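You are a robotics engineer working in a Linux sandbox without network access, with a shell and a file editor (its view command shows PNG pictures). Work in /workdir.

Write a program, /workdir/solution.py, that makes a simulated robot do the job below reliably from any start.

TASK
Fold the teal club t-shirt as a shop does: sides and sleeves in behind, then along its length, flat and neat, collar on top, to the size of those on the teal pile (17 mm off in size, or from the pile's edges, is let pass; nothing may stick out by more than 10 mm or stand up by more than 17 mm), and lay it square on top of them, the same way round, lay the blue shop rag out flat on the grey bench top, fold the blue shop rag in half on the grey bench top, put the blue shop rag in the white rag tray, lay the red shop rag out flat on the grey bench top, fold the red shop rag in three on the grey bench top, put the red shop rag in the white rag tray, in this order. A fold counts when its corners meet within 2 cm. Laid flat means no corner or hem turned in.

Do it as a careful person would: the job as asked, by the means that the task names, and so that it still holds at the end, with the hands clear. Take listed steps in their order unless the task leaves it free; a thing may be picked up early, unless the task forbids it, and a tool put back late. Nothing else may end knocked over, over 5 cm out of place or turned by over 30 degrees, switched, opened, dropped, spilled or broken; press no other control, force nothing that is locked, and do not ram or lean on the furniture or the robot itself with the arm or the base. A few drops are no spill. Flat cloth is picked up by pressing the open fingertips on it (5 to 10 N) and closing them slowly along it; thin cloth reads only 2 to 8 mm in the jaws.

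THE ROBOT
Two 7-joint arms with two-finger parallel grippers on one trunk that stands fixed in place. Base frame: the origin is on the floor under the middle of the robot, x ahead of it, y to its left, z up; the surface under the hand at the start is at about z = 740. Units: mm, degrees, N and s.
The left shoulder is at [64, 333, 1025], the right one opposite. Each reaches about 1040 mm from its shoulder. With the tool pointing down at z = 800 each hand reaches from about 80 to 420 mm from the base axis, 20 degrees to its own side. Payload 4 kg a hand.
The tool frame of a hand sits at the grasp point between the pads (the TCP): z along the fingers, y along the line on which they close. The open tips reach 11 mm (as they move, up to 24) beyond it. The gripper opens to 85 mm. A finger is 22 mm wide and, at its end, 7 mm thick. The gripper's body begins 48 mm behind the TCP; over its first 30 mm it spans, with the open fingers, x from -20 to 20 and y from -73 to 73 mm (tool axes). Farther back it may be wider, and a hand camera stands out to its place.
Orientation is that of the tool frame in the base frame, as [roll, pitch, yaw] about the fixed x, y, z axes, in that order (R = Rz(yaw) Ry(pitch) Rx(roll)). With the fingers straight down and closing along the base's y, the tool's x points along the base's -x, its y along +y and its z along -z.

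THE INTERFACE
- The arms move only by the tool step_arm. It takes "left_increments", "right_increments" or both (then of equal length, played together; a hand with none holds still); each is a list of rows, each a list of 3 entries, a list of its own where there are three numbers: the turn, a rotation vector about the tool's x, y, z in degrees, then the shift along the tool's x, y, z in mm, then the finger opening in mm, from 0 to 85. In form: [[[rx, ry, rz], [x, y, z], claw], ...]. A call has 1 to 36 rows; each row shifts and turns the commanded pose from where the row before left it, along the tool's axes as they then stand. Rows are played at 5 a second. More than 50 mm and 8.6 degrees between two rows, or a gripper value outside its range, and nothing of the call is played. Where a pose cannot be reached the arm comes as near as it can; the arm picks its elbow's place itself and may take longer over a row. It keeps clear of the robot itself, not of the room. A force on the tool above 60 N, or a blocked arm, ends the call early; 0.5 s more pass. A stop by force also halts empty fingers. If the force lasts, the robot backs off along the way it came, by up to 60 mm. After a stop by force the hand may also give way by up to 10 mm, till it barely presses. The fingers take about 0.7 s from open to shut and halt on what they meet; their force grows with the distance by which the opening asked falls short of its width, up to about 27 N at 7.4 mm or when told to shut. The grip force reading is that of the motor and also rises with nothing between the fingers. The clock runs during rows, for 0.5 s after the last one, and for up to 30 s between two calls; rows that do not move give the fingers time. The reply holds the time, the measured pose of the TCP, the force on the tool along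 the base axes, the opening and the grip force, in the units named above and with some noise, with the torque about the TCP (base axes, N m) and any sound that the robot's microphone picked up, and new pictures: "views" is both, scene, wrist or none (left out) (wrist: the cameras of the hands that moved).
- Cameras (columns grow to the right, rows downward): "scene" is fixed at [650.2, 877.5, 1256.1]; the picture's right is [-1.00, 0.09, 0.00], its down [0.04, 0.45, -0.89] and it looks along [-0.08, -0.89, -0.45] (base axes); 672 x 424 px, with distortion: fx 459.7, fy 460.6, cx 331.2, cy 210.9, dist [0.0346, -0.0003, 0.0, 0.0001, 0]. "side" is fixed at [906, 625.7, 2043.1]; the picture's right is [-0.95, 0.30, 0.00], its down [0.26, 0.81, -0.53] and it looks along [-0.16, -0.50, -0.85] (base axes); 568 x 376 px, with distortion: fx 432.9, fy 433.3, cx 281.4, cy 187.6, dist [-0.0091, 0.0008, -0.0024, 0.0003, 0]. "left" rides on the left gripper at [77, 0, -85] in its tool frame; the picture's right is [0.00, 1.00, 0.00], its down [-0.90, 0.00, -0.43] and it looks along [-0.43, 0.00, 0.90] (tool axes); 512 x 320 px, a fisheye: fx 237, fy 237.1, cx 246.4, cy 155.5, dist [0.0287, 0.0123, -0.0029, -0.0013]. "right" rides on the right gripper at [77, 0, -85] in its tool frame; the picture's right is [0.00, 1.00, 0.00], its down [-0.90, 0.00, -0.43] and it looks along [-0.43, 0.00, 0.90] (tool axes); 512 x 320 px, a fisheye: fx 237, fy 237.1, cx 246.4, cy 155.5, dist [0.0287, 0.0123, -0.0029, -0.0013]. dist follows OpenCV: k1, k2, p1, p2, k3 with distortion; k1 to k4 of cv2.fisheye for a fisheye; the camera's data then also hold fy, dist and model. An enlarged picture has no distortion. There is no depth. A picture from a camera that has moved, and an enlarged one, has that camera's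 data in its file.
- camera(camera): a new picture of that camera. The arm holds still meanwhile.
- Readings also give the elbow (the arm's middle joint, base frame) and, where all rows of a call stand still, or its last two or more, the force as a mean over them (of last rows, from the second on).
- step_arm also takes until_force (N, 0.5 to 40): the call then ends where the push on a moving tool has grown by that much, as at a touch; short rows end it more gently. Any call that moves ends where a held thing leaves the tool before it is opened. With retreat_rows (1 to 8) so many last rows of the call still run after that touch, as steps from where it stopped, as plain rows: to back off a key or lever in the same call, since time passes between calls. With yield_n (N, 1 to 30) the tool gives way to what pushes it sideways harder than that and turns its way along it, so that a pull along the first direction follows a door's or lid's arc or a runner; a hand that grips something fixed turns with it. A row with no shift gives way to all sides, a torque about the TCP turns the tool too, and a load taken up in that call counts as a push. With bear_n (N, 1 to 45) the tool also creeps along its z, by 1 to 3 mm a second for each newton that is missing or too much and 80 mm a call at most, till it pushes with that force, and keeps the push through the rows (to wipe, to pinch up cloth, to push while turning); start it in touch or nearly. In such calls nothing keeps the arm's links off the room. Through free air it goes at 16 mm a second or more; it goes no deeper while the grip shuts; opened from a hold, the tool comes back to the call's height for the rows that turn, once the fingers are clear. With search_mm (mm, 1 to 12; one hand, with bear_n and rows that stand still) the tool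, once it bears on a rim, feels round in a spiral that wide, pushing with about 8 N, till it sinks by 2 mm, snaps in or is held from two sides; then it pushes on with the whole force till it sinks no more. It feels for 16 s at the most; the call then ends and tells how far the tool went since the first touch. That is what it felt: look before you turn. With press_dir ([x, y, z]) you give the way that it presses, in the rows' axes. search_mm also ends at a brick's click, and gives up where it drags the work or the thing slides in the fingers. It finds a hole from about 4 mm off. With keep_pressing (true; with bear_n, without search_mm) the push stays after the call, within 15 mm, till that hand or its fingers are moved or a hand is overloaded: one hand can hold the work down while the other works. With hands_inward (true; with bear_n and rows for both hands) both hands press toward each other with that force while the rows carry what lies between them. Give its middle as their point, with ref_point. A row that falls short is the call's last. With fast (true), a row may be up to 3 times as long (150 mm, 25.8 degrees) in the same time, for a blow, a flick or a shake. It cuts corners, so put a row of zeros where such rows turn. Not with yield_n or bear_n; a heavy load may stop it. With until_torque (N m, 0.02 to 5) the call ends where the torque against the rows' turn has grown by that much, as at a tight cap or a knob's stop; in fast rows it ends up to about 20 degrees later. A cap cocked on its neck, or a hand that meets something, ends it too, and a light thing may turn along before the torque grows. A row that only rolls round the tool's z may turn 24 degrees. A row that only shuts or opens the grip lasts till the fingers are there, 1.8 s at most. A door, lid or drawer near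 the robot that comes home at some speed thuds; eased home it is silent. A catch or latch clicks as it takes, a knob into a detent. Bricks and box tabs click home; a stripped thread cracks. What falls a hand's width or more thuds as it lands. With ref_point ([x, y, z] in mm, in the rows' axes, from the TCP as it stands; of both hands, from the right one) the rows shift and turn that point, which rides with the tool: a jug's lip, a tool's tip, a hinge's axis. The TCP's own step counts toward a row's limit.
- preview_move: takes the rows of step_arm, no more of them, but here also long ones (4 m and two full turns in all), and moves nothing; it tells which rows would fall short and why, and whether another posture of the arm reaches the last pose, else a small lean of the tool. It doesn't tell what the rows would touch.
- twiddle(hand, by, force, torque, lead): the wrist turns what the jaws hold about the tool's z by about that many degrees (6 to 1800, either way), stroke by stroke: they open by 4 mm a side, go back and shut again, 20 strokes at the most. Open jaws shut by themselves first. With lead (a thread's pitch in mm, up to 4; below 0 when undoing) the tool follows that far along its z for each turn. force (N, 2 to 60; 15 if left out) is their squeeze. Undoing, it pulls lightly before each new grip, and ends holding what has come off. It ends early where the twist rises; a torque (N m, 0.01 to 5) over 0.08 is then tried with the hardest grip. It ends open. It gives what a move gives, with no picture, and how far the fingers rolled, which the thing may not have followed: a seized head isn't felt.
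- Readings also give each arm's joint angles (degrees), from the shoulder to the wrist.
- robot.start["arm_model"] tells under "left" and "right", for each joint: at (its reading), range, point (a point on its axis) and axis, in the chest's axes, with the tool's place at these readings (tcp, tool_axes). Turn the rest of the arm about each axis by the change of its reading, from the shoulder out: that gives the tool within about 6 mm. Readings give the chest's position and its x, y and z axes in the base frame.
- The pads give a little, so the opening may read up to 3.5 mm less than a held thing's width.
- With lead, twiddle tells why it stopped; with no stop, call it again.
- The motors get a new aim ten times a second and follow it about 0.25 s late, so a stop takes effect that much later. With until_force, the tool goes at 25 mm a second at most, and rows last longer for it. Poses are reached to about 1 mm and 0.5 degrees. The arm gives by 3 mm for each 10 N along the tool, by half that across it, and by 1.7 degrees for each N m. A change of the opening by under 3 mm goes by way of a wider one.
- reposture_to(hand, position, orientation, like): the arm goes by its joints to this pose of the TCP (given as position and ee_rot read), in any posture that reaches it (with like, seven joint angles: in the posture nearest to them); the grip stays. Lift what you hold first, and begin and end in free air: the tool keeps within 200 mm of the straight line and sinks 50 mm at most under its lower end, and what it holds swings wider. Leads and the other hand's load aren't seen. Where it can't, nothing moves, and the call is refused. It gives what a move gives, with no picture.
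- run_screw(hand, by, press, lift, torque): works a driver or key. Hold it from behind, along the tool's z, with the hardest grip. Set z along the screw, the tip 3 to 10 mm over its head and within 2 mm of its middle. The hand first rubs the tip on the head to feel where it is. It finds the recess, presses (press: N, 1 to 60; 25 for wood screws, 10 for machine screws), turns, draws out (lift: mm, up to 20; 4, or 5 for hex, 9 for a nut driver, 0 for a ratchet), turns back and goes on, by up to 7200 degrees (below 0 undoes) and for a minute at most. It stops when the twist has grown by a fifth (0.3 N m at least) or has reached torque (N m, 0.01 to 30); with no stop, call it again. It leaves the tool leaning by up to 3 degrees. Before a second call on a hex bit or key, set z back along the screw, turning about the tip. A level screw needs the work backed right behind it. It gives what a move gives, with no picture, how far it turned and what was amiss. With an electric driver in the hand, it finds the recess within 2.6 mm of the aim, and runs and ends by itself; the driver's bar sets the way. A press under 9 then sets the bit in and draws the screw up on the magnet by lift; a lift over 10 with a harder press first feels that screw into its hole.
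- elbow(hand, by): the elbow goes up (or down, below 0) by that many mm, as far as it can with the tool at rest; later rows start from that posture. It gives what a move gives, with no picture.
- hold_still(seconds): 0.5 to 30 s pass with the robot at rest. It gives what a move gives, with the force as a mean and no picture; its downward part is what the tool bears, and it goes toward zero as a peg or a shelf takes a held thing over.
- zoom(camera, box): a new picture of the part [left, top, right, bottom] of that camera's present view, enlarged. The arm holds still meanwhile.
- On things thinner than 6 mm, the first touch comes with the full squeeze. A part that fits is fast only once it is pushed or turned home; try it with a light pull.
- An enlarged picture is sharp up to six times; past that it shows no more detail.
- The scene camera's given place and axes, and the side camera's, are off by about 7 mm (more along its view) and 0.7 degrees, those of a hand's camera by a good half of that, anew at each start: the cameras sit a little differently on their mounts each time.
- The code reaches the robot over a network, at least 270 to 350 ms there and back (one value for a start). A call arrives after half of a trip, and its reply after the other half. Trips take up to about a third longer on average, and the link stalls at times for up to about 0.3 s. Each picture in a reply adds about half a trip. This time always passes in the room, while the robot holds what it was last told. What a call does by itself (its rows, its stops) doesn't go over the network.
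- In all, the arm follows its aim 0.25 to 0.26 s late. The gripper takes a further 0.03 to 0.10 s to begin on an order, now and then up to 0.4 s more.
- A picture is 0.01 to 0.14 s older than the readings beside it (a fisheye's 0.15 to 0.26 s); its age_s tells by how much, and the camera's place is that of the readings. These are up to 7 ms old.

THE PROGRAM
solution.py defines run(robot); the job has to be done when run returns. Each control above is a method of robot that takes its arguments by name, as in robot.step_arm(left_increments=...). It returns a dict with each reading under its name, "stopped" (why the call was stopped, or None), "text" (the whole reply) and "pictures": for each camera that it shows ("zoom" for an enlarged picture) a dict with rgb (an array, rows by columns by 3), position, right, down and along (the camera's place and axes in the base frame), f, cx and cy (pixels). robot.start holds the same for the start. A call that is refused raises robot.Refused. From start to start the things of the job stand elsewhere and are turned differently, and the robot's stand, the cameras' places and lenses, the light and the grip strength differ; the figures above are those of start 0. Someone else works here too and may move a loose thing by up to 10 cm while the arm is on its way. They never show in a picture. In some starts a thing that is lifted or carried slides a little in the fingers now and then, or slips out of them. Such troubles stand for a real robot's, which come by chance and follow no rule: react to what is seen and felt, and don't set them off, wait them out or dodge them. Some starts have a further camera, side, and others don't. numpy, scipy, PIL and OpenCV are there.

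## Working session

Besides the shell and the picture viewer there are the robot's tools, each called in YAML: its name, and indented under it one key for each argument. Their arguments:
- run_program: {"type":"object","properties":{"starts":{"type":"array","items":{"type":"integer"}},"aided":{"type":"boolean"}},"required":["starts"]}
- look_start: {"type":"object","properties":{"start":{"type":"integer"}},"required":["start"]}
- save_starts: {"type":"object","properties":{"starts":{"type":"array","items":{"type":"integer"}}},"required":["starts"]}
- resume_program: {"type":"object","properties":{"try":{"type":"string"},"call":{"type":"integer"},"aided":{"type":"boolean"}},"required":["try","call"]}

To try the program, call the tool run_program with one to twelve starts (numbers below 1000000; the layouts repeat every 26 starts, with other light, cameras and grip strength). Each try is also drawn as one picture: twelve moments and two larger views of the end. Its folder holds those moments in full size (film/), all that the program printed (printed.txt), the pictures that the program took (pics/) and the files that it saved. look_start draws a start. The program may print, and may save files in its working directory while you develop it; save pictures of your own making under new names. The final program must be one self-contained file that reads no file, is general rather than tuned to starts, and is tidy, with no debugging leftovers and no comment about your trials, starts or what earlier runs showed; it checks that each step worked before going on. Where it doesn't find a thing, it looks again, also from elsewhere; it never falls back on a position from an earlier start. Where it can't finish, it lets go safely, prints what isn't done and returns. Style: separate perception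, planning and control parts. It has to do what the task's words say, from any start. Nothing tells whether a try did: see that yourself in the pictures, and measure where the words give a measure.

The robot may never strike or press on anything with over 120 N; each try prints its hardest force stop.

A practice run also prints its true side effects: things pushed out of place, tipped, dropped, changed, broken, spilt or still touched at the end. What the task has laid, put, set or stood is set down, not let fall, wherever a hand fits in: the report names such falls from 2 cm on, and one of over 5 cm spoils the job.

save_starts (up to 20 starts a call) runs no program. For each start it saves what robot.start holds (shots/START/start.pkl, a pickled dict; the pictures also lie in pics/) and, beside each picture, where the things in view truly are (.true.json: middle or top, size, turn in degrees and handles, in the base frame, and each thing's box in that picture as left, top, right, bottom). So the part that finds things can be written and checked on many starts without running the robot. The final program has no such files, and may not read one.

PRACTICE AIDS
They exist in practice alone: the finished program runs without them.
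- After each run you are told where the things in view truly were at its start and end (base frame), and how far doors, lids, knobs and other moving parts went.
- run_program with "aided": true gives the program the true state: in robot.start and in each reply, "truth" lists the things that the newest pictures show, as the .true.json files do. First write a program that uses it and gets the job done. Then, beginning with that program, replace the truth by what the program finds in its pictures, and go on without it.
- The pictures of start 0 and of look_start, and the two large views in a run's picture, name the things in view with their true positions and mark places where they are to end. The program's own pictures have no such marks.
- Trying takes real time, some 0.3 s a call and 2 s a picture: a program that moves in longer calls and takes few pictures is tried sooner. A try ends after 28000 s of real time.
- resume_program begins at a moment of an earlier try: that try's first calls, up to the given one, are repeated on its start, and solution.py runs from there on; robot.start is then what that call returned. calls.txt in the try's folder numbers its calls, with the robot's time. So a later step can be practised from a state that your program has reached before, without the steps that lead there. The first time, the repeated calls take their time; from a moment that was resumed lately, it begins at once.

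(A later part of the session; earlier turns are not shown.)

```bash
cd /workdir; cat src/h_ctl.py src/i_eyes.py
```

```text
# ======================================================================================
# Control
# ======================================================================================

class Slip(Trouble):
    """The fingers did not get the cloth, or lost it."""


class Body:
    """Moves the arms along poses, after checking the way against the joints and the room."""

    CALL_ROWS = 36
    CLEAR = BENCH + 150

    def __init__(self, robot, room):
        self.robot, self.room = robot, room
        chest = np.array(robot.start["chest position"], float)
        self.arms = {h: Arm(robot.start["arm_model"][h], chest) for h in HANDS}
        self.reply = dict(robot.start)
        self.opening = {h: min(85.0, self.width(h)) for h in HANDS}

    def resting(self):
        """The balls of each arm at its resting place."""
        return {h: self.arms[h].balls(self.posture(h, self.rest(h))) for h in HANDS}

    def note(self, reply):
        self.reply.update(reply)
        return reply

    def joints(self, hand):
        return np.array(self.reply[hand + "_joint angles"], float)

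    def pose(self, hand):
        return self.arms[hand].pose_of(np.array(self.reply[hand + "_position"], float),
                                       self.reply[hand + "_ee_rot"], self.joints(hand))

    def tip(self, hand):
        pose = self.pose(hand)
        return pose[:3] + tool_axes(pose) @ fingertips(self.width(hand))

    def width(self, hand):
        return float(self.reply[hand + "_width"])

    def picture(self, hand):
        return self.note(self.robot.camera(camera=hand))["pictures"][hand]

    def enlarged(self, hand, box):
        return self.note(self.robot.zoom(camera=hand, box=[int(v) for v in box]))["pictures"]["zoom"]

    def passable(self, ways, twist=360.0):
        """Whether these ways can be gone; an arm that is too near to something may not come nearer."""
        now = {h: self.arms[h].balls(self.joints(h))[None] for h in HANDS}
        balls = dict(now)
        for hand, rows in in_step({h: self.pose(h) for h in ways}, ways, 55).items():
            traced = self.arms[hand].trace(self.joints(hand), rows, twist)
            if traced is None or self.room.arm_gap(traced[1]) < min(0, self.room.arm_gap(now[hand])) - 4:
                return False
            balls[hand] = traced[1]
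        return arms_apart(*balls.values()) > min(0, arms_apart(*now.values())) - 4

    def swing_gap(self, steps):
        """The least gap that is left when the arms go by their joints, one after the other, to these postures."""
        joints, gaps = {h: self.joints(h) for h in HANDS}, [0.0]
        for hand, _, posture in steps:
            balls, other = self.arms[hand].sweep(joints[hand], posture), self.arms[OTHER[hand]].balls(joints[OTHER[hand]])
            gaps += [self.room.arm_gap(balls) - min(0, self.room.arm_gap(balls[0])), balls[:, -1, 2].min() - BENCH - 85,
                     arms_apart(balls, other) - min(0, arms_apart(balls[0], other))]
            joints[hand] = posture
        return min(gaps)

    def swing(self, targets):
        """Brings the arms by their joints to poses and postures, if need be by way of their resting places."""
        rests = {h: (h, self.rest(h), self.posture(h, self.rest(h))) for h in HANDS}
        ends = {h: (h, *targets[h]) for h in HANDS}
        plans = [[rests[h] for h in first] + [ends[h] for h in order]
                 for count in range(3) for first in itertools.permutations(HANDS, count) for order in (HANDS, HANDS[::-1])]
        for steps in plans:
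            if self.swing_gap(steps) < -6:
                continue
            try:
                for hand, pose, posture in steps:
                    if np.abs(posture - self.joints(hand)).max() > 3:
                        angles = Rotation.from_matrix(tool_axes(pose)).as_euler("xyz", degrees=True)
                        self.note(self.robot.reposture_to(hand=hand, position=pose[:3].tolist(),
                                                          orientation=angles.tolist(), like=posture.tolist()))
            except self.robot.Refused:
                continue
            if all(length(self.pose(h)[:3] - targets[h][0][:3]) < 20 for h in HANDS):
                return True
        return False

    def posture(self, hand, pose):
        """Joint angles for a pose that keep the arm clear of the room."""
        arm = self.arms[hand]
        for swivel in (0, 35, -35, 70, -70):
            joints = arm.natural(pose, swivel)
            if joints is not None and self.room.arm_gap(arm.balls(joints)) > 0:
                return joints
        raise NoWay("the arm finds no posture there")

    def play(self, rows, openings=None, **options):
        """Plays rows of poses; openings gives a hand one opening, or one for each row. Tells why it stopped early."""
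        count = len(next(iter(rows.values())))
        claws = {h: np.broadcast_to((openings or {}).get(h, self.opening[h]), count) for h in rows}
        for first in range(0, count, self.CALL_ROWS):
            calls = {}
            for h in rows:
                last, steps = self.pose(h) if first == 0 else rows[h][first - 1], []
                for pose, claw in list(zip(rows[h], claws[h]))[first:first + self.CALL_ROWS]:
                    axes = tool_axes(last)
                    turn = np.degrees(turn_vector(axes.T @ tool_axes(pose)))
                    steps.append([turn.round(3).tolist(), (axes.T @ (pose[:3] - last[:3])).round(3).tolist(),
                                  round(float(claw), 2)])
                    last = pose
                calls[h + "_increments"] = steps
                self.opening[h] = steps[-1][2]
            try:
                stopped = self.note(self.robot.step_arm(**calls, **options))["stopped"]
            except self.robot.Refused as refusal:
                stopped = str(refusal) or "a move was refused"
            if stopped:
                return stopped
        return None

    def follow(self, ways, pace=45.0, openings=None, **options):
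        """Goes through the poses on straight lines."""
        return self.play(in_step({h: self.pose(h) for h in ways}, ways, pace), openings, **options)

    def go(self, ways, pace=45.0, openings=None, within=12.0):
        """Follows ways, and checks that their end was reached."""
        stopped = self.follow(ways, pace, openings)
        if stopped or any(length(self.pose(h)[:3] - ways[h][-1][:3]) > within for h in ways):
            raise Trouble(stopped or "an arm fell short")

    def above(self, hand, pose):
        """A pose over this one, clear of everything on the bench."""
        return pose if pose[2] >= self.CLEAR else self.arms[hand].posed((*pose[:2], self.CLEAR), pose[3], pose[4:])

    def aside(self, hand, pose, by):
        """A pose drawn back toward the hand's resting place."""
        way = self.rest(hand)[:2] - pose[:2]
        return shifted(pose, unit(way) * min(by, length(way)))

    def rest(self, hand, yaw=None):
        """The hand's resting place, turned as nearly to a yaw as is easy."""
        place = (390.0, max(SIDE[hand] * 400.0, self.room.right + 150), 1080.0)
        middle = self.arms[hand].mid_yaw(place)
        return self.arms[hand].posed(place, middle if yaw is None else np.clip(yaw, middle - 90, middle + 90))

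    def travel(self, goals, openings, then=None, postures=None, retry=True):
        """Brings the empty hands to goals, in postures from which they can go on through then.

        postures are known to allow that. A hand without a goal goes out of the way.
        """
        goals = {h: goals[h] if h in goals else self.rest(h, self.pose(h)[3]) for h in HANDS}
        highs = {h: self.above(h, goals[h]) for h in HANDS}
        rises = {h: [self.above(h, self.pose(h))] for h in HANDS}
        steps = len(next(iter(then.values()))) if then else 0
        onward = {h: [goals[h]] + (then or {}).get(h, [goals[h]] * steps) for h in HANDS}
        if self.passable({h: rises[h] + [highs[h]] + onward[h] for h in HANDS}, 100 if retry else 360):
            self.go({h: rises[h] + [highs[h], goals[h]] for h in HANDS}, openings=openings)
            return
        if any(self.pose(h)[2] < self.CLEAR - 5 for h in HANDS):
            self.follow(rises)
            parting = {h: [self.aside(h, self.pose(h), 130)] for h in HANDS}
            if arms_apart(*(self.arms[h].balls(self.joints(h)) for h in HANDS)) < 60 and self.passable(parting):
                self.follow(parting)
        if self.swing_in(goals, highs, postures or {}, openings):
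            return
        if not retry:
            raise NoWay("the hands cannot get there")
        self.withdraw()
        self.travel(goals, openings, then, postures, retry=False)

    def swing_in(self, goals, highs, postures, openings):
        """Swings the arms to waiting places and goes on to the goals, with both hands at once or one by one."""
        for spreads in sorted(itertools.product((0, 130, 260, 390), repeat=2), key=sum):
            targets, balls = {}, {}
            for hand, spread in zip(HANDS, spreads):
                start = goals[hand] if hand in postures else highs[hand]
                known = postures[hand] if hand in postures else self.posture(hand, start)
                wait = self.aside(hand, highs[hand], spread)
                traced = self.arms[hand].trace(known, [*np.linspace(start, highs[hand], 4), *np.linspace(highs[hand], wait, 6)])
                if traced and self.room.arm_gap(traced[1]) > -6:
                    targets[hand], balls[hand] = (wait, traced[0]), traced[1]
            if len(targets) < 2:
                continue
            orders = [[HANDS]] * bool(arms_apart(*balls.values()) > -8)
            orders += [[(a,), (b,)] for a, b in itertools.permutations(HANDS)
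                       if min(arms_apart(balls[a], balls[b][-1]), arms_apart(balls[a][0], balls[b])) > -8]
            if orders and self.swing(targets):
                for hands in orders[0]:
                    self.go({h: [highs[h], goals[h]] for h in hands}, openings=openings)
                return True
        return False

    def withdraw(self):
        """Raises the elbows and takes the hands to their resting places on straight lines, as far as they can go."""
        for hand in 2 * HANDS:
            if np.abs(self.joints(hand)[[0, 2]]).max() > 100:
                with contextlib.suppress(self.robot.Refused):
                    self.note(self.robot.elbow(hand=hand, by=150))
            pose = self.pose(hand)
            way = {hand: [self.above(hand, pose), self.rest(hand, pose[3])]}
            if length(pose[:3] - way[hand][-1][:3]) > 40 and self.passable(way):
                self.follow(way)


class Fingers:
    """Pinches cloth, carries it and lets it go."""

    EMPTY = 0.6

    def __init__(self, body):
        self.body = body

    @staticmethod
    def ways(holds, stops):
        return {hold.hand: [hold.pose(stop) for stop in stops] for hold in holds}

    def pinch(self, holds):
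        """Takes the grips, in postures that allow the stops to come; a hand that gets nothing tries again, wider."""
        body = self.body
        body.travel({hold.hand: hold.pinch for hold in holds}, {hold.hand: hold.grip.opening for hold in holds},
                    {hold.hand: hold.way for hold in holds}, {hold.hand: hold.posture for hold in holds})
        hook('hover', holds)
        self.shut(holds)
        for wider in (8, 14):
            empty = [hold for hold in holds if body.width(hold.hand) < (V['weak'] if wider == 8 else self.EMPTY)]
            if empty:
                hook('again', [(hold.hand, body.width(hold.hand)) for hold in empty])
                again = {hold.hand: hold.pinch for hold in empty}
                body.follow({h: [shifted(body.pose(h), up=20)] for h in again})
                body.go({h: [shifted(pose, up=up) for up in (12, 12, 12, 0)] for h, pose in again.items()},
                        openings={hold.hand: hold.grip.opening + wider for hold in empty})
                self.shut(empty)
        hook('pinched', holds)
        self.check(holds)

    def shut(self, holds):
        """Presses the open fingertips on the cloth and closes them along it."""
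        body = self.body
        shares, sink = np.array([1, 1, 1, 1, *np.linspace(1, 0, V['n'] + 1)[1:], 0]), 5.0
        for _ in range(3):
            rows, openings = {}, {}
            for hold in holds:
                pose, width = body.pose(hold.hand), body.width(hold.hand)
                slide = hold.grip.slide * width / hold.grip.opening
                rows[hold.hand] = [shifted(pose, (1 - share) * slide + (0.3 * (k % 2), 0), -sink * min(k + 1, 2) / 2)
                                   for k, share in enumerate(shares)]
                openings[hold.hand] = shares * max(width, 0) * (width > 8)
            if not body.play(rows, openings, bear_n=V['press']):
                break
            shares, sink = shares[2:], 0.0

    def check(self, holds):
        if any(self.body.width(hold.hand) < self.EMPTY for hold in holds):
            raise Slip("the fingers are empty")

    def carry(self, holds, stops, first=False):
        body = self.body
        ways, paces = self.ways(holds, stops), [stop.pace for stop in stops]
        if first:
            ways, paces = {h: [shifted(body.pose(h), up=16)] + way for h, way in ways.items()}, [16] + paces
        try:
            if V['film']:
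                for k, pace in enumerate(paces):
                    body.go({h: [way[k]] for h, way in ways.items()}, pace, within=30)
                    hook('film', holds)
            else:
                body.go(ways, paces, within=30)
        finally:
            self.check(holds)

    def stretch(self, holds, most):
        """Draws the hands apart till the cloth is taut, and tells how far apart they then are."""
        body = self.body
        a, b = (body.tip(hold.hand)[:2] for hold in holds)
        apart = unit(a - b) * max(most - length(a - b), 10) / 2
        body.follow({hold.hand: [shifted(body.pose(hold.hand), sign * apart)] for hold, sign in zip(holds, (1, -1))},
                    pace=5, until_force=V['taut'])
        self.check(holds)
        a, b = (body.tip(hold.hand)[:2] for hold in holds)
        return length(a - b)

    def let_go(self, holds, move):
        hook('laid', holds)
        (self.unroll if move.unroll else self.stroke)(holds, move)
        hook('released', holds)

    def stroke(self, holds, move):
        """Opens the fingers and strokes the edge of the cloth outward as they leave it."""
        body = self.body
        path = [(0, 0)] * 2 + [(move.stroke * k / 3, V['rise'] * k / 3) for k in (1, 2, 3)] * (move.stroke > 0)
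        path += [(move.stroke, 16), (move.stroke, 56)]
        body.play({hold.hand: [shifted(body.pose(hold.hand), out * way, up) for out, up in path]
                   for hold, way in zip(holds, move.ways)}, {hold.hand: move.opening for hold in holds})

    def unroll(self, holds, move):
        """Sets the fingers down, draws the cloth back with the inner one till its edge lies flat, and forward again."""
        body = self.body
        rows, openings = {}, {}
        for hold, way in zip(holds, move.ways):
            pose, out = body.pose(hold.hand), rotated(hold.grip.outward, move.stops[-1].turn)
            jaws = unit(tool_axes(pose)[:2, 1])
            jaws *= np.sign(jaws @ out)
            back = -move.back * out
            path = [(np.array([0.3 * (k % 2), 0]), 0) for k in range(3)]
            path += [(back * k / 5, move.opening * k / 5) for k in range(1, 6)]
            path += [(back + (move.stroke * way - back) * k / 5, move.opening) for k in range(6)]
            rows[hold.hand] = [shifted(pose, inner + jaws * opening / 2, -2) for inner, opening in path]
            openings[hold.hand] = np.array([opening for _, opening in path], float)
        if body.play(rows, openings, bear_n=V['kpress']):
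            body.play({h: [body.pose(h)] * 3 for h in rows}, dict.fromkeys(rows, move.opening))
        body.follow({h: [shifted(body.pose(h), up=45)] for h in rows})

    def put_down(self):
        """Lowers whatever the hands still hold, over the middle of the bench if they can, and opens them."""
        body, room = self.body, self.body.room
        shut = [h for h in HANDS if body.opening[h] < 1]
        full = [h for h in shut if body.width(h) > self.EMPTY]
        if not shut:
            return
        tips = {h: body.tip(h) for h in shut}
        if full and max(tips[h][2] for h in full) > BENCH + 60:
            middle = np.mean([tips[h][:2] for h in full], axis=0)
            for share in (1, 0.5, 0):
                shift, ways = share * (np.clip(middle, (480, -60), (620, 160)) - middle), {}
                for h, tip in tips.items():
                    place = tip[:2] + shift
                    near = min(box.distance(place) for box in (room.pile, room.tray)) < 50
                    low = (PILE_TOP + 15 if near else BENCH + 20) + 130 * (h not in full)
                    ways[h] = [body.arms[h].posed((*place, z), body.pose(h)[3], point=fingertips()) for z in (tip[2], low)]
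                if body.passable(ways):
                    body.follow(ways)
                    break
        body.play({h: [shifted(body.pose(h), up=up) for up in (0, 0, 15, 45)] for h in shut}, dict.fromkeys(shut, 34))


class Eyes:
    """Takes the hands' cameras to where they are needed and keeps the room up to date."""

    WHOLE = Grid((170, -760), (1010, 860), 3.0)
    SEARCH = [Box(centre, (1, 0), (380, 520)).outline()
              for centre in itertools.product((430, 760), (0, 400, -350))]

    def __init__(self, body):
        self.body, self.room = body, body.room
        self.mounts, self.colours, self.sample = {}, {}, None

    def view(self, hand, picture):
        return View(picture, self.mounts[hand], self.colours[hand])

    def survey(self):
        """Looks over the bench, calibrates the cameras and finds everything."""
        body, room, shots = self.body, self.room, []
        for x, ys, height, turn in ((480, (460, -330), 540, 0), (620, (290, -290), 480, 80), (660, (200, -200), 270, -50)):
            yaws = {h: 180 - turn * SIDE[h] for h in HANDS}
            body.travel({h: body.arms[h].posed((x, y, BENCH + height), yaws[h], -10 * direction(yaws[h]), CAMERA_ON_TOOL)
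                         for h, y in zip(HANDS, ys)}, dict.fromkeys(HANDS, 85))
            shots += [(h, body.picture(h)) for h in HANDS]
            room.right = bench_end(Sight(self.WHOLE, BENCH, [View(shots[1][1], bench_colour=bench_colour(View(shots[1][1])))]), -1) + 15
        self.mounts = calibrate(shots)
        self.colours = {h: bench_colour(View(picture)) for h, picture in shots[2:4]}
        views = [self.view(*shot) for shot in shots]
        self.sample = views[0]
        room.left = bench_end(Sight(self.WHOLE, BENCH, views[:1]), 1)
        room.right = bench_end(Sight(self.WHOLE, BENCH, views[1:2]), -1)
        self.note_pile(views[0])
        self.note_tray(views[1])
        if not room.pile:
            self.search("pile", self.note_pile)
        if not room.tray:
            self.search("tray", self.note_tray)
        sight = Sight(self.WHOLE, BENCH + 3, views[:4])
        for cloth in CLOTHS:
            mask = self.patch(sight, cloth)
            if mask is not None:
                room.cloths[cloth] = Shape(sight, mask)

    def glance(self, outline):
        """A view of as much of an outline as can be seen at once, and the hand that has it."""
        for hand, pose in camera_poses(self.body.arms, self.sample, outline)[:6]:
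            try:
                self.body.travel({hand: pose}, dict.fromkeys(HANDS, 85))
            except Trouble:
                continue
            return hand, self.view(hand, self.body.picture(hand))
        raise Trouble("no camera can be brought there")

    def closer(self, hand, view, outline, z):
        """An enlarged view of an outline."""
        spots = view.project(outline, z)
        size = np.array(view.rgb.shape[1::-1]) - 1
        box = [*np.clip(spots.min(0) - 10, 0, size - 40), *np.clip(spots.max(0) + 10, 40, size)]
        return self.view(hand, self.body.enlarged(hand, box))

    def search(self, name, note, first=()):
        for outline in [*first, *self.SEARCH]:
            hand, view = self.glance(outline)
            if note(view):
                return hand, view
        raise Trouble(f"the {name} is not to be found")

    def note_pile(self, view):
        known = self.room.pile
        found = find_pile(Sight(self.WHOLE, PILE_TOP, [view]), known.centre if known else None)
        if found and view.sees(found.outline(5), PILE_TOP).all() and np.abs(found.size - PILE_SIZE).max() < 22:
            self.room.pile = found
            return True
        return False

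    def note_tray(self, view):
        wall = view.meet(view.rays((400.0, self.room.right), BENCH), TRAY_RIM)[1]
        found = find_tray(Sight(self.WHOLE, TRAY_RIM, [view]), wall)
        if found and view.sees(found.outline(), TRAY_RIM).sum() >= 3:
            self.room.tray = found
            return True
        return False

    def pile(self):
        hand, view = self.search("pile", self.note_pile, [self.room.pile.outline(50)] * 2)
        box = self.room.pile
        close = self.closer(hand, view, box.outline(20), PILE_TOP)
        self.room.pile = find_pile(Sight(Grid.around(box.outline(), 40, 1.0), PILE_TOP, [view, close])) or box
        return self.room.pile

    def tray(self):
        self.search("tray", self.note_tray, [self.room.tray.outline(30)] * 2)
        return self.room.tray

    def patch(self, sight, cloth, with_pile=False):
        places = sight.grid.places()
        without = (places[..., 1] > self.room.left + 60) | (places[..., 1] < self.room.right - 30)
        if cloth == "teal" and not with_pile:
            without |= sight.taken_by(self.room.pile, PILE_TOP)
        found = sight.cloths(cloth, 4000, without)
        return found[0] if found else None

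    def look(self, cloth, expected=None, z=BENCH + 3, with_pile=False):
        """The shape of a cloth, from as many views as it takes to see all of it."""
        if expected is None and cloth in self.room.cloths:
            expected = self.room.cloths[cloth].rim
        areas = list(self.SEARCH) if expected is None else [Box.around(expected, (1, 0)).outline(25), *self.SEARCH]
        views, outline = [], None
        for _ in range(len(areas) + 2):
            if outline is None and not areas:
                break
            hand, view = self.glance(areas.pop(0) if outline is None else outline)
            views.append(view)
            sight = Sight(self.WHOLE, z, views)
            mask = self.patch(sight, cloth, with_pile)
            if mask is None:
                continue
            cut, points = sight.cut_off(mask), sight.grid.points(mask)
            if len(cut) and len(views) < 4:
                outline = Box.around(cut, (1, 0)).outline(70)
                continue
            views.append(self.closer(hand, view, points, z))
            sight = Sight(Grid.around(points, 70, 1.0), z, views)
            mask = self.patch(sight, cloth, with_pile)
            if mask is not None:
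                self.room.cloths[cloth] = Shape(sight, mask)
                hook('look', cloth, self.room.cloths[cloth], views)
                return self.room.cloths[cloth]
        raise Trouble(f"the {CLOTHS[cloth]} is not to be found")
```

```bash
cd /workdir; cat tools/sum.sh tools/rows.py tools/grid.py tools/crop.py tools/b.sh; ls runs/022_start0 | head -80
```

```text
#!/bin/bash
r=$1;shift;for s in "$@"; do echo -n "$s: "; f=/workdir/runs/${r}_start$s/log.txt; [ $r = m ] && f=/workdir/out/mock_$s/log.txt; grep -v '^  #' $f | awk '/^VAR/{printf "\n   %s\n     ",substr($0,5)} /^LOOK/{printf "%d:%d ",$2,$7/1000;k=""} /^FLAT True/{printf "FLAT "} /^KIND/{k=$2; if($2=="hem"||$2=="part")k=k"-"$3} /^PLAN/{printf "%s ",k?k:$2} /^AGAIN/{printf "+ "} /^TROUBLE/{printf "![%s] ",substr($0,9,46)} /^Traceback/{printf "CRASH "}'; echo; done
import sys,pickle,cv2,glob,numpy as np
# rows.py run scale first[:last] starts...
run,sc=sys.argv[1],float(sys.argv[2]);a,*b=sys.argv[3].split(':');R=[]
for s in sys.argv[4:]:
    ims=[]
    for f in sorted(glob.glob(f'runs/{run}_start{s}/s*.pkl'))[slice(int(a)-(int(a)>0),int(b[0]) if b else None)]:
        d=pickle.load(open(f,'rb'));im=cv2.imdecode(d['colours'],1)
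        im=cv2.resize(im[55:-55,55:-55],None,fx=sc,fy=sc,interpolation=cv2.INTER_AREA if sc<1 else cv2.INTER_CUBIC);im=np.clip(im*1.25,0,255).astype(np.uint8)
        t=d['truth'];cv2.putText(im,s+':'+f.split('/s')[-1][:-4]+(' h%d'%(t['top_z']-740) if t else ''),(2,12),0,0.45,(0,255,255),1);ims.append(im)
    if ims: H=max(i.shape[0] for i in ims);R.append(np.hstack([np.pad(i,((0,H-i.shape[0]),(0,2),(0,0))) for i in ims]))
W=max(r.shape[1] for r in R)
cv2.imwrite('out/c.png',np.vstack([np.pad(r,((0,2),(0,W-r.shape[1]),(0,0))) for r in R]))
import sys,glob,cv2,numpy as np
# grid.py run scale pattern starts...
run,sc,pat=sys.argv[1],float(sys.argv[2]),sys.argv[3]
rows=[]
for s in sys.argv[4:]:
    ims=[]
    for f in sorted(glob.glob(f'runs/{run}_start{s}/{pat}')):
        im=cv2.resize(cv2.imread(f),None,fx=sc,fy=sc,interpolation=cv2.INTER_AREA);cv2.putText(im,s+':'+f.split('/')[-1][:-4],(4,14),0,0.5,(0,255,255),1);ims.append(im)
    if ims:
        H=max(i.shape[0] for i in ims)
        rows.append(np.hstack([np.pad(i,((0,H-i.shape[0]),(0,2),(0,0))) for i in ims]))
W=max(r.shape[1] for r in rows)
cv2.imwrite('out/m.png',np.vstack([np.pad(r,((0,2),(0,W-r.shape[1]),(0,0))) for r in rows]))
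import sys,pickle,cv2,numpy as np
# crop.py scale run:start:n ...
sc=float(sys.argv[1]);ims=[]
for a in sys.argv[2:]:
    r,s,n=a.split(':');d=pickle.load(open(f'runs/{r}_start{s}/s{int(n):02d}.pkl','rb'));im=cv2.imdecode(d['colours'],1)
    im=cv2.resize(im[45:-45,45:-45],None,fx=sc,fy=sc,interpolation=cv2.INTER_AREA if sc<1 else cv2.INTER_CUBIC);im=np.clip(im*1.25,0,255).astype(np.uint8)
    t=d['truth'];cv2.putText(im,a+(' top %d'%(t['top_z']-740) if t else ''),(4,14),0,0.5,(0,255,255),1);ims.append(im)
rows=[[]]
for i in ims:
    if sum(k.shape[1] for k in rows[-1])+i.shape[1]>2000: rows.append([])
    rows[-1].append(i)
R=[]
for r in rows:
    H=max(i.shape[0] for i in r);R.append(np.hstack([np.pad(i,((0,H-i.shape[0]),(0,2),(0,0))) for i in r]))
W=max(r.shape[1] for r in R)
cv2.imwrite('out/c.png',np.vstack([np.pad(r,((0,2),(0,W-r.shape[1]),(0,0))) for r in R]))
#!/bin/bash
cd /workdir; cat src/[a-y]_*.py src/dev_starts.py src/z_dev.py exp/$1.py > solution.py
calls.txt
film
film.png
log.txt
o01.jpg
o02.jpg
o03.jpg
o04.jpg
o05.jpg
o06.jpg
o07.jpg
o08.jpg
o09.jpg
o10.jpg
o11.jpg
o12.jpg
o13.jpg
o14.jpg
o15.jpg
o16.jpg
o17.jpg
o18.jpg
o19.jpg
o20.jpg
o21.jpg
o22.jpg
o23.jpg
o24.jpg
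o25.jpg
o26.jpg
o27.jpg
pics
printed.txt
s01.pkl
s02.pkl
s03.pkl
s04.pkl
s05.pkl
s06.pkl
s07.pkl
s08.pkl
s09.pkl
s10.pkl
s11.pkl
s12.pkl
s13.pkl
s14.pkl
s15.pkl
s16.pkl
s17.pkl
s18.pkl
s19.pkl
s20.pkl
s21.pkl
s22.pkl
s23.pkl
s24.pkl
s25.pkl
s26.pkl
s27.pkl
solution.py
```

```bash
cd /workdir; tools/sum.sh 022 0 1 2 3 5 7 8 9 11 14 15 19; python3 tools/rows.py 022 0.33 1:10 0 2 7 8 19 1
```

```text
0: 1:22 draw 2:26 3:30 draw 4:48 draw 5:60 draw 6:59 draw 7:52 draw 8:66 lay 9:66 draw 10:65 lay 11:102 lay ![the t-shirt does not come to lie flat] 12:140 draw 13:51 
   blue var=V1 zb=0 cw=44 cd=34 cunroll=True dip=0 0.8
     14:25 draw 15:34 draw 16:40 hem-V1 17:73 FLAT fold 18:38 put 19:37 
   red var=V3 zb=0 cw=44 cd=34 cunroll=True dip=0 0.8
     20:17 draw 21:39 slant + 22:31 draw 23:32 draw 24:35 draw 25:29 slant 26:42 draw ![the red rag does not come to lie flat] 27:24 
1: 1:26 draw 2:25 3:30 draw 4:58 draw 5:79 draw 6:60 lay 7:112 lay 8:141 lay 9:143 fold 10:101 ![the hands cannot fold the second side] 11:101 draw 12:44 
   blue var=V2 zb=0 cw=44 cd=34 cunroll=True dip=0 0.8
     13:25 draw 14:40 hem-V2 15:54 hem-V2 16:73 hem-V2 17:73 hem-V2 18:72 hem-V2 19:74 FLAT fold 20:38 put 21:34 
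   red var=V4 zb=-10 cw=44 cd=34 cunroll=False dip=0 0.8
     22:17 draw 23:39 slant 24:38 hem-V4 25:73 FLAT fold 26:24 put 27:32 28:10 
2: 1:22 draw 2:29 3:30 draw 4:55 draw 5:66 lay 6:58 draw 7:57 lay 8:81 draw 9:43 draw 10:67 draw 11:70 lay ![the t-shirt does not come to lie flat] 12:108 draw 13:52 
   blue var=V3 zb=0 cw=44 cd=34 cunroll=True dip=0 0.8
     14:28 draw 15:53 hem-V3 16:70 part-V3 17:55 hem-V3 18:70 hem-V3 19:57 hem-V3 20:72 part-V3 ![the blue rag does not come to lie flat] 21:70 fold 22:45 ![the hands cannot put the blue rag in the tray] 
3: 1:20 draw 2:22 3:30 draw + 4:54 draw 5:61 lay 6:93 draw 7:65 lay 8:102 lay 9:141 fold 10:104 fold 11:78 fold ![an arm fell short] 12:79 draw 13:54 
   blue var=V4 zb=0 cw=44 cd=34 cunroll=True dip=0 0.8
     14:23 draw 15:46 hem-V4 + 16:73 FLAT fold 17:37 put 18:36 
   red var=V2 zb=-10 cw=44 cd=34 cunroll=True dip=0 1.0
     19:16 draw 20:31 slant 21:35 draw + 22:31 draw + 23:26 draw + + 24:26 draw 25:45 slant ![the red rag does not come to lie flat] 26:33 
5: 1:22 draw 2:26 3:30 draw 4:81 lay 5:138 lay 6:140 lay 7:142 fold 8:106 fold 9:74 fold 10:38 put 11:42 
   blue var=V1 zb=0 cw=36 cd=24 cunroll=True dip=3 0.8
     12:25 draw 13:40 slant 14:45 hem-V1 15:73 FLAT fold 16:36 put + 17:37 
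   red var=V3 zb=0 cw=44 cd=34 cunroll=False dip=0 0.8
     18:17 draw 19:33 slant 20:32 hem-V3 21:42 slant 22:36 hem-V3 + 23:27 draw 24:23 draw ![the red rag does not come to lie flat] 25:28 
7: 1:22 draw 2:28 3:30 draw + 4:61 draw 5:61 lay 6:104 lay 7:126 lay 8:129 lay 9:127 lay 10:127 lay 11:142 lay ![the t-shirt does not come to lie flat] 12:145 draw 13:48 
   blue var=V2 zb=0 cw=36 cd=24 cunroll=True dip=3 0.8
     14:27 draw 15:30 slant 16:42 draw 17:38 hem-V2 18:74 FLAT fold 19:39 put 20:37 
   red var=V4 zb=-10 cw=50 cd=42 cunroll=True dip=4 0.8
     21:17 draw 22:37 slant 23:50 hem-V4 24:74 FLAT fold + 25:27 ![the hands cannot put the red rag in the tray] 
8: 1:22 draw 2:25 3:30 draw 4:62 draw 5:51 lay 6:73 draw 7:56 lay 8:75 draw 9:59 lay 10:76 draw 11:56 lay ![the t-shirt does not come to lie flat] 12:78 draw 13:53 
   blue var=V3 zb=0 cw=36 cd=24 cunroll=True dip=3 0.8
     14:25 draw 15:28 draw 16:40 hem-V3 17:73 FLAT fold 18:38 put 19:37 
   red var=V1 zb=0 cw=44 cd=34 cunroll=True dip=0 1.0
     20:26 draw 21:24 draw 22:51 part-V1 23:60 hem-V1 24:71 hem-V1 25:71 FLAT fold 26:24 put 27:24 28:9 
9: 1:22 draw 2:29 3:30 draw 4:59 lay 5:120 lay 6:134 lay 7:145 fold + 8:103 fold 9:75 fold + 10:39 put 11:40 
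   blue var=V4 zb=0 cw=36 cd=24 cunroll=True dip=3 0.8
     12:29 draw 13:58 hem-V4 14:75 hem-V4 15:75 part-V4 16:74 part-V4 17:74 slant 18:41 draw + ![the blue rag does not come to lie flat] 19:39 
11: 1:22 draw 2:17 3:29 draw 4:60 draw 5:61 lay 6:98 lay 7:125 lay 8:142 lay 9:144 fold 10:104 fold 11:78 fold 12:39 put 13:41 
   blue var=V1 zb=0 cw=44 cd=34 cunroll=True dip=0 0.8
     14:17 draw 15:21 draw 16:34 draw 17:31 draw 18:36 hem-V1 + 19:44 draw 20:18 draw ![the blue rag does not come to lie flat] 21:25 
14: 1:21 draw 2:29 3:30 draw 4:58 lay 5:99 lay 6:144 fold 7:104 fold + 8:69 fold 9:39 turn 10:42 put 11:44 
   blue var=V2 zb=0 cw=44 cd=34 cunroll=True dip=0 0.8
     12:29 draw 13:45 slant 14:40 hem-V2 15:74 FLAT fold 16:37 put 17:35 
   red var=V4 zb=-10 cw=44 cd=34 cunroll=True dip=0 0.8
     18:17 draw 19:37 slant 20:58 hem-V4 21:74 FLAT fold 22:24 put 23:38 24:12 
15: 1:20 draw 2:26 3:30 draw + 4:56 draw 5:58 draw 6:67 lay 7:84 lay 8:128 lay 9:127 lay 10:133 lay 11:142 fold 12:99 fold 13:74 fold 14:41 put 15:46 
   blue var=V3 zb=0 cw=44 cd=34 cunroll=True dip=0 0.8
     16:25 draw 17:31 hem-V3 18:47 hem-V3 ![the fingers are empty] 19:49 hem-V3 20:72 FLAT fold 21:37 put 22:34 
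   red var=V1 zb=0 cw=44 cd=34 cunroll=False dip=0 1.0
     23:17 draw 24:21 draw 25:29 hem-V1 26:33 draw + 27:25 draw 28:28 draw 29:24 draw ![the red rag does not come to lie flat] 30:34 
19: 1:22 draw 2:20 3:30 draw 4:51 draw 5:62 draw 6:67 lay 7:49 draw 8:52 lay 9:84 draw 10:63 lay 11:71 lay ![the t-shirt does not come to lie flat] 12:76 draw 13:43 
   blue var=V4 zb=0 cw=44 cd=34 cunroll=True dip=0 0.8
     14:19 draw 15:23 draw + 16:28 draw 17:42 hem-V4 18:74 FLAT fold ![the fingers are empty] 
```

View /workdir/out/c.png

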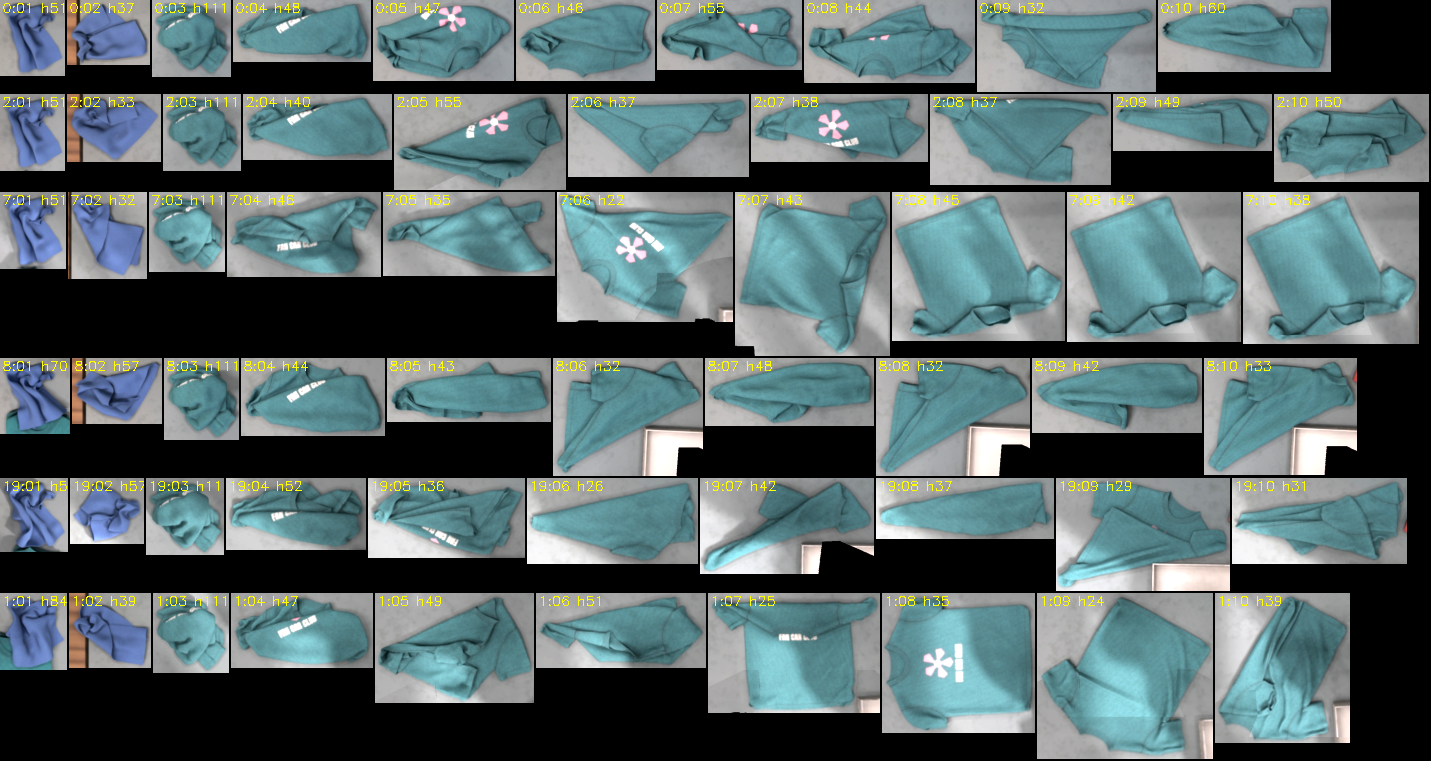

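```bash
cd /workdir; ls runs | grep -E '^011' | tr '\n' ' '; ls runs/011_start0 | head -50 | tr '\n' ' '; tools/sum.sh 011 0 1 2 3 5 7 8 9 11 14 15 19; sed -n 1,140p old/src018/k_job.py
```

```text
011_start0 011_start1 011_start11 011_start15 011_start16 011_start19 011_start2 011_start3 011_start5 011_start7 011_start8 011_start9 calls.txt film film.png log.txt o01.jpg o02.jpg o03.jpg o04.jpg o05.jpg o06.jpg o07.jpg o08.jpg o09.jpg o10.jpg o11.jpg pics printed.txt s01.pkl s02.pkl s03.pkl s04.pkl s05.pkl s06.pkl s07.pkl s08.pkl s09.pkl s10.pkl s11.pkl solution.py w01.jpg w02.jpg w03.jpg w04.jpg w05.jpg w06.jpg w07.jpg w08.jpg w09.jpg w10.jpg w11.jpg w12.jpg 0: 1:22 draw_out 2:24 3:30 draw_out 4:74 lay_out 5:129 lay_out 6:135 lay_out 7:147 fold 8:105 fold 9:73 fold 10:38 transfer 11:39 
1: 1:26 draw_out 2:27 3:30 draw_out 4:61 lay_out 5:116 lay_out 6:143 fold 7:101 fold 8:76 fold 9:41 transfer 10:45 
2: 1:22 draw_out 2:28 3:30 draw_out 4:58 lay_out 5:116 lay_out 6:134 lay_out 7:144 fold 8:106 fold 9:79 fold 10:40 transfer 11:38 
3: 1:30 draw_out 2:53 3:16 draw_out 4:30 draw_out 5:44 draw_out 6:42 draw_out 7:43 draw_out 8:58 lay_out ![the fingers are empty] 9:56 lay_out 10:65 lay_out 
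5: 1:22 draw_out 2:33 3:30 draw_out 4:61 lay_out 5:114 lay_out 6:141 lay_out 7:146 fold 8:107 fold 9:76 fold 10:37 transfer 11:41 
7: 1:30 draw_out 2:59 3:16 draw_out 4:29 draw_out 5:32 lay_out 6:50 lay_out ![the fingers are empty] 7:50 lay_out 8:73 lay_out ![the fingers are empty] 9:73 lay_out ![the fingers are empty] 10:73 lay_out ![the fingers are empty] 
8: 1:22 draw_out 2:28 3:30 draw_out 4:83 lay_out 5:132 lay_out 6:143 lay_out 7:148 fold 8:109 fold 9:73 fold 10:37 transfer 11:38 
9: 1:30 draw_out 2:57 3:22 draw_out 4:27 draw_out 5:30 draw_out 6:39 draw_out 7:56 lay_out ![the fingers are empty] 8:55 lay_out ![the fingers are empty] 9:55 lay_out ![the fingers are empty] 10:56 lay_out ![the fingers are empty] 
11: 1:30 draw_out 2:55 3:17 draw_out 4:31 lay_out ![the fingers are empty] 5:30 draw_out 6:32 lay_out 7:27 draw_out 8:34 draw_out 9:31 lay_out 10:73 lay_out ![the fingers are empty] 
14: 
15: 1:30 draw_out 2:62 3:21 draw_out 4:29 lay_out 5:56 lay_out 6:57 lay_out 7:73 fold 8:35 transfer CRASH 
19: 1:30 draw_out 2:53 3:22 draw_out 4:38 lay_out ![the fingers are empty] 5:40 draw_out 6:49 lay_out 7:67 lay_out ![the fingers are empty] 8:67 lay_out 9:73 lay_out 10:75 lay_out 


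def farthest_tips(shape, place, count=4):
    """The outline's tips that lie farthest from a place, well apart from each other."""
    tips = []
    for point in shape.rim[np.argsort(-np.linalg.norm(shape.rim - place, axis=1))]:
        if len(tips) < count and all(length(point - tip) > 70 for tip in tips):
            tips.append(point)
    return tips


def two_ends(shape):
    first = farthest_tips(shape, shape.centre, 1)[0]
    second = farthest_tips(shape, first, 1)[0]
    return farthest_tips(shape, second, 1)[0], second


def hem_pairs(shape, last_held):
    """Square corners, each with the end of a long straight side that leads away from it; the likeliest hems first."""
    pairs = []
    for corner, angle in shape.corners(112):
        ends = [shape.side_end(corner, sense) for sense in (1, -1)]
        spans = [length(end - corner) for end in ends]
        square = abs(abs(wrap(heading(ends[0] - corner) - heading(ends[1] - corner))) - 90)
        far = 0 if last_held is None else length(corner - last_held)
        for end, span in zip(ends, spans):
            if 135 < span < RAG_SIDE + 15 and square < 22:
                pairs.append((2 * square + abs(angle - 90) - 0.3 * min(span, 220) - 0.3 * min(*spans, 120) - 0.5 * far, corner, end))
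    return [pair[1:] for pair in sorted(pairs, key=lambda pair: pair[0])]


def corner_grip(shape, lie, corner, outward, **options):
    way = lie.way(corner, outward)
    return Grip(shape.tip(lie.at(corner), way, 35), way, **options)


def edge_grip(shape, lie, point, outward, **options):
    way = lie.way(point, outward)
    return Grip(shape.edge(lie.at(point), way, 35), way, **options)


def is_free(shape, lie, point):
    """Whether a point of the pattern's outline shows where it should, clear of the other layer."""
    return lie.clearance(point) > 12 and abs(shape.inside(lie.at(point))) < 28


def shoulder(across):
    half = np.array(SHIRT_HALF[3:6], float)
    return np.array([np.interp(abs(across), half[:, 1], half[:, 0]), across])


class Job(Worker):
    HOME = np.array([520.0, 20.0])

    def open_shirt(self, shape, last_held):
        """One move toward having the shirt flat, face down and with its collar to the robot."""
        flat, creased = shape.fit(SHIRT)
        lie = creased if creased.score > flat.score + 0.035 else flat
        hook('fit', shape, lie, flat, creased)
        shoulders = [shoulder(V['U']), shoulder(-V['U'])]
        hems = [np.array([431.0, 157.0]), np.array([431.0, -157.0])]
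        if lie.score > 0.82:
            for pair, ahead in ((shoulders, -1), (hems, 1)):
                if all(is_free(shape, lie, p) for p in pair) and lie.over(pair[0]) == lie.over(pair[1]):
                    face_up = shape.printed == (lie.over(pair[0]) == lie.over((150, 0)))
                    lead = lie.way(pair[0], (ahead, 0)) * (-1 if face_up else 1)
                    if ahead < 0:
                        grips = [edge_grip(shape, lie, p, (-1, 0.45 * np.sign(p[1])), closings=V['closings']) for p in pair]
                    else:
                        grips = [corner_grip(shape, lie, p, (1, np.sign(p[1])), closings=V['closings']) for p in pair]
                    footprint = (SHIRT * (1, 1.08) - (pair[0][0], 0)) * ahead
                    try:
                        return self.lay_out("teal", shape, grips, 2 * pair[0][1] - 10, footprint, self.HOME - (50, -20), lead,
                                            180 * (V['far'] != (ahead < 0))), None
                    except NoWay:
                        continue
        ends = two_ends(shape)
        span = length(ends[0] - ends[1])
        if span > 465 and last_held is not None:
            grips = [Grip(tip, shape.outward(tip), closings=(0, 45, -45, 90), opening=40, depth=32) for tip in ends]
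            footprint = np.array([(0, 265), (0, -265), (-300, -150), (-300, 150)], float)
            return self.lay_out("teal", shape, grips, span - 10, footprint, self.HOME), None
        tips = farthest_tips(shape, shape.centre if last_held is None else last_held)
        return self.draw_out("teal", shape, tips, 520, self.HOME + (60, 0), (90, 270, 75, 105, 255, 285))

    def open_rag(self, cloth, shape, last_held):
        """One move toward having a rag flat."""
        flat, creased = shape.fit(RAG)
        lie = creased if creased.score > flat.score + 0.03 else flat
        hook('fit', shape, lie, flat, creased)
        footprint = RAG - (RAG_SIDE / 2, 0)
        home = self.HOME - (50, 0)
        choices = []
        if lie.score > 0.88 and shape.area > 48000:
            pairs = [pair for pair in zip(RAG, np.roll(RAG, 1, 0)) if all(is_free(shape, lie, p) for p in pair)]
            pairs.sort(key=lambda pair: 0.4 * abs(wrap(heading(lie.at(pair[0]) - lie.at(pair[1])) - 90, 180))
                       + 5 * max(abs(shape.inside(lie.at(p))) for p in pair))
            choices += [[corner_grip(shape, lie, p, p, closings=V['closings']) for p in pair] for pair in pairs]
        if last_held is not None or shape.area > 45000:
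            choices += [[Grip(place, shape.outward(place), closings=(0, 45, -45), opening=40, depth=32) for place in pair]
                        for pair in hem_pairs(shape, last_held)]
        for grips in choices[:3]:
            try:
                span = length(grips[0].edge - grips[1].edge) - 25
                return self.lay_out(cloth, shape, grips, span, footprint, home), None
            except NoWay:
                continue
        tips = farthest_tips(shape, shape.centre if last_held is None else last_held)
        return self.draw_out(cloth, shape, tips, 385, self.HOME + (20, 0), (90, 270, 75, 105, 255, 285, 60, 120, 240, 300))

    def fold_rag(self, shape, box, share, floor):
        """Folds the edge that a box's axis points to back by a share of the box's length."""
        half, grips, goals = box.size / 2, [], []
        for across in (half[1] - V['corner'], V['corner'] - half[1]):
            edge = shape.edge(box.at(half[0], across), box.axis, 25)
            far = shape.edge(box.at(-half[0], across), -box.axis, 25)
            grips.append(Grip(edge, box.axis))
            goals.append(edge + share * (far - edge))
        self.fold(grips, goals, floor)

    def into_tray(self, shape, box, floor):
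        tray, choices = self.eyes.tray(), []
        grips = [Grip(shape.edge(box.at(box.size[0] / 2, across), box.axis, 25), box.axis, **V['G'])
                 for across in (V['tw'], -V['tw'])]
        for way in (left_of(tray.axis), -left_of(tray.axis)):
            for flip in (False, True):
                choices.append((grips, box, Box(tray.centre - 5 * way, way, box.size), flip))
        choices.sort(key=lambda c: abs(wrap(heading(c[2].axis) - heading(box.axis) + 180 * c[3])) - 20 * c[2].axis[0] * V['away'])
        return self.transfer(choices, floor)

    def fold_side(self, shape, lie, side, crease, outward):
        """Folds one side of the shirt, with its sleeve, in over the line through crease."""
        grips = [Grip(shape.edge(lie.spread((down, side * across)), outward, 50), outward, closings=(0, 25, -25))
                 for down, across in ((V['cuff'], 231), (415, 157))]
        goals = [grip.edge - 2 * ((grip.edge - crease) @ outward + V['bulge']) * outward for grip in grips]
        self.fold(grips, goals, BENCH + V['sfloor'])

    def fold_hem(self, shape, strip):
        """Folds the hem of the strip, whose axis points to the collar, up toward the collar."""
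        top = strip.local(shape.rim)[:, 0].max()grep: /workdir/runs/011_start14/log.txt: No such file or directory
```

```bash
cd /workdir; python3 tools/grid.py 011 0.3 'o0[3-7].jpg' 0 1 2 5 8; cp out/m.png out/m1.png; python3 tools/grid.py 022 0.3 'o0[3-8].jpg' 0 1 2 5 8 9; grep -n -A45 'def draw_out' old/src018/j_moves.py
```

```text
35:    def draw_out(self, cloth, shape, tips, hang, home, bearings):
36-        """Lifts a cloth by the first of these tips that a hand can take, and lays it down drawn out long."""
37-        footprint = outline_points(np.array([(0, 30), (0, -30), (-hang / 2, -110), (-hang, -80), (-hang, 80), (-hang / 2, 110)]))
38-
39-        def bother(places, bearing):
40-            return 0.3 * np.linalg.norm(places - direction(bearing) * hang / 2 - home, axis=1)
41-
42-        placings = list(itertools.islice(self.room.placings(cloth, footprint, bearings, bother), 4))
43-        for tip in tips:
44-            grips = [Grip(tip, shape.outward(tip), closings=(0, 45, -45, 90), opening=40, depth=32)]
45-            for end, bearing in placings:
46-                above = within_reach(end - direction(bearing) * (hang + V['drag1']))
47-                stops = hang_stops(grips, shape.centre, hang, above[None], 0)
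48-                stops += lay_stops(end[None], bearing, length(end - above), BENCH, 0)
49-                holds = self.holds(grips, stops)
50-                if holds:
51-                    hook('plan', 'draw_out', grips, holds, stops)
52-                    self.move(holds, stops, [direction(bearing)])
53-                    return end + rotated(footprint, bearing), end
54-        raise NoWay(f"no hand can take the {CLOTHS[cloth]}")
55-
56-    def lay_out(self, cloth, shape, grips, span, footprint, home, lead=None, wanted=None):
57-        """Lifts a cloth by two grips, draws it taut and lays it down with the grips ahead.
58-
59-        The footprint is the cloth as it should lie behind the grips. lead is the way that the
60-        cloth must go, as it lies now, for the right face to come up; wanted is the best bearing.
61-        """
62-        hang, middle = -footprint[:, 0].min(), (footprint.min(0) + footprint.max(0)) / 2
63-        line = unit(grips[0].edge - grips[1].edge)
64-        footprint = outline_points(footprint)
65-
66-        def turn_for(bearing):
67-            if lead is None:
68-                return wrap(bearing - heading(left_of(line)), 180)
69-            return wrap(bearing - heading(left_of(line) * np.sign(left_of(line) @ lead)))
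70-
71-        def bother(places, bearing):
72-            behind = places - direction(bearing) * (hang + 20)
73-            askew = abs(wrap(bearing, 180)) * 0.8 if wanted is None else abs(wrap(bearing - wanted)) * 1.5
74-            return (0.3 * np.linalg.norm(places + rotated(middle, bearing) - home, axis=1) + askew
75-                    + 0.6 * np.linalg.norm(behind - within_reach(behind), axis=1)
76-                    + 0.6 * np.linalg.norm(places - np.clip(places, (300, -300), (680, 330)), axis=1)
77-                    + 4 * max(abs(turn_for(bearing)) - 100, 0))
78-
79-        for end, bearing in itertools.islice(self.room.placings(cloth, footprint, range(0, 360, 15), bother), 16):
80-            turn, way = turn_for(bearing), direction(bearing)
```

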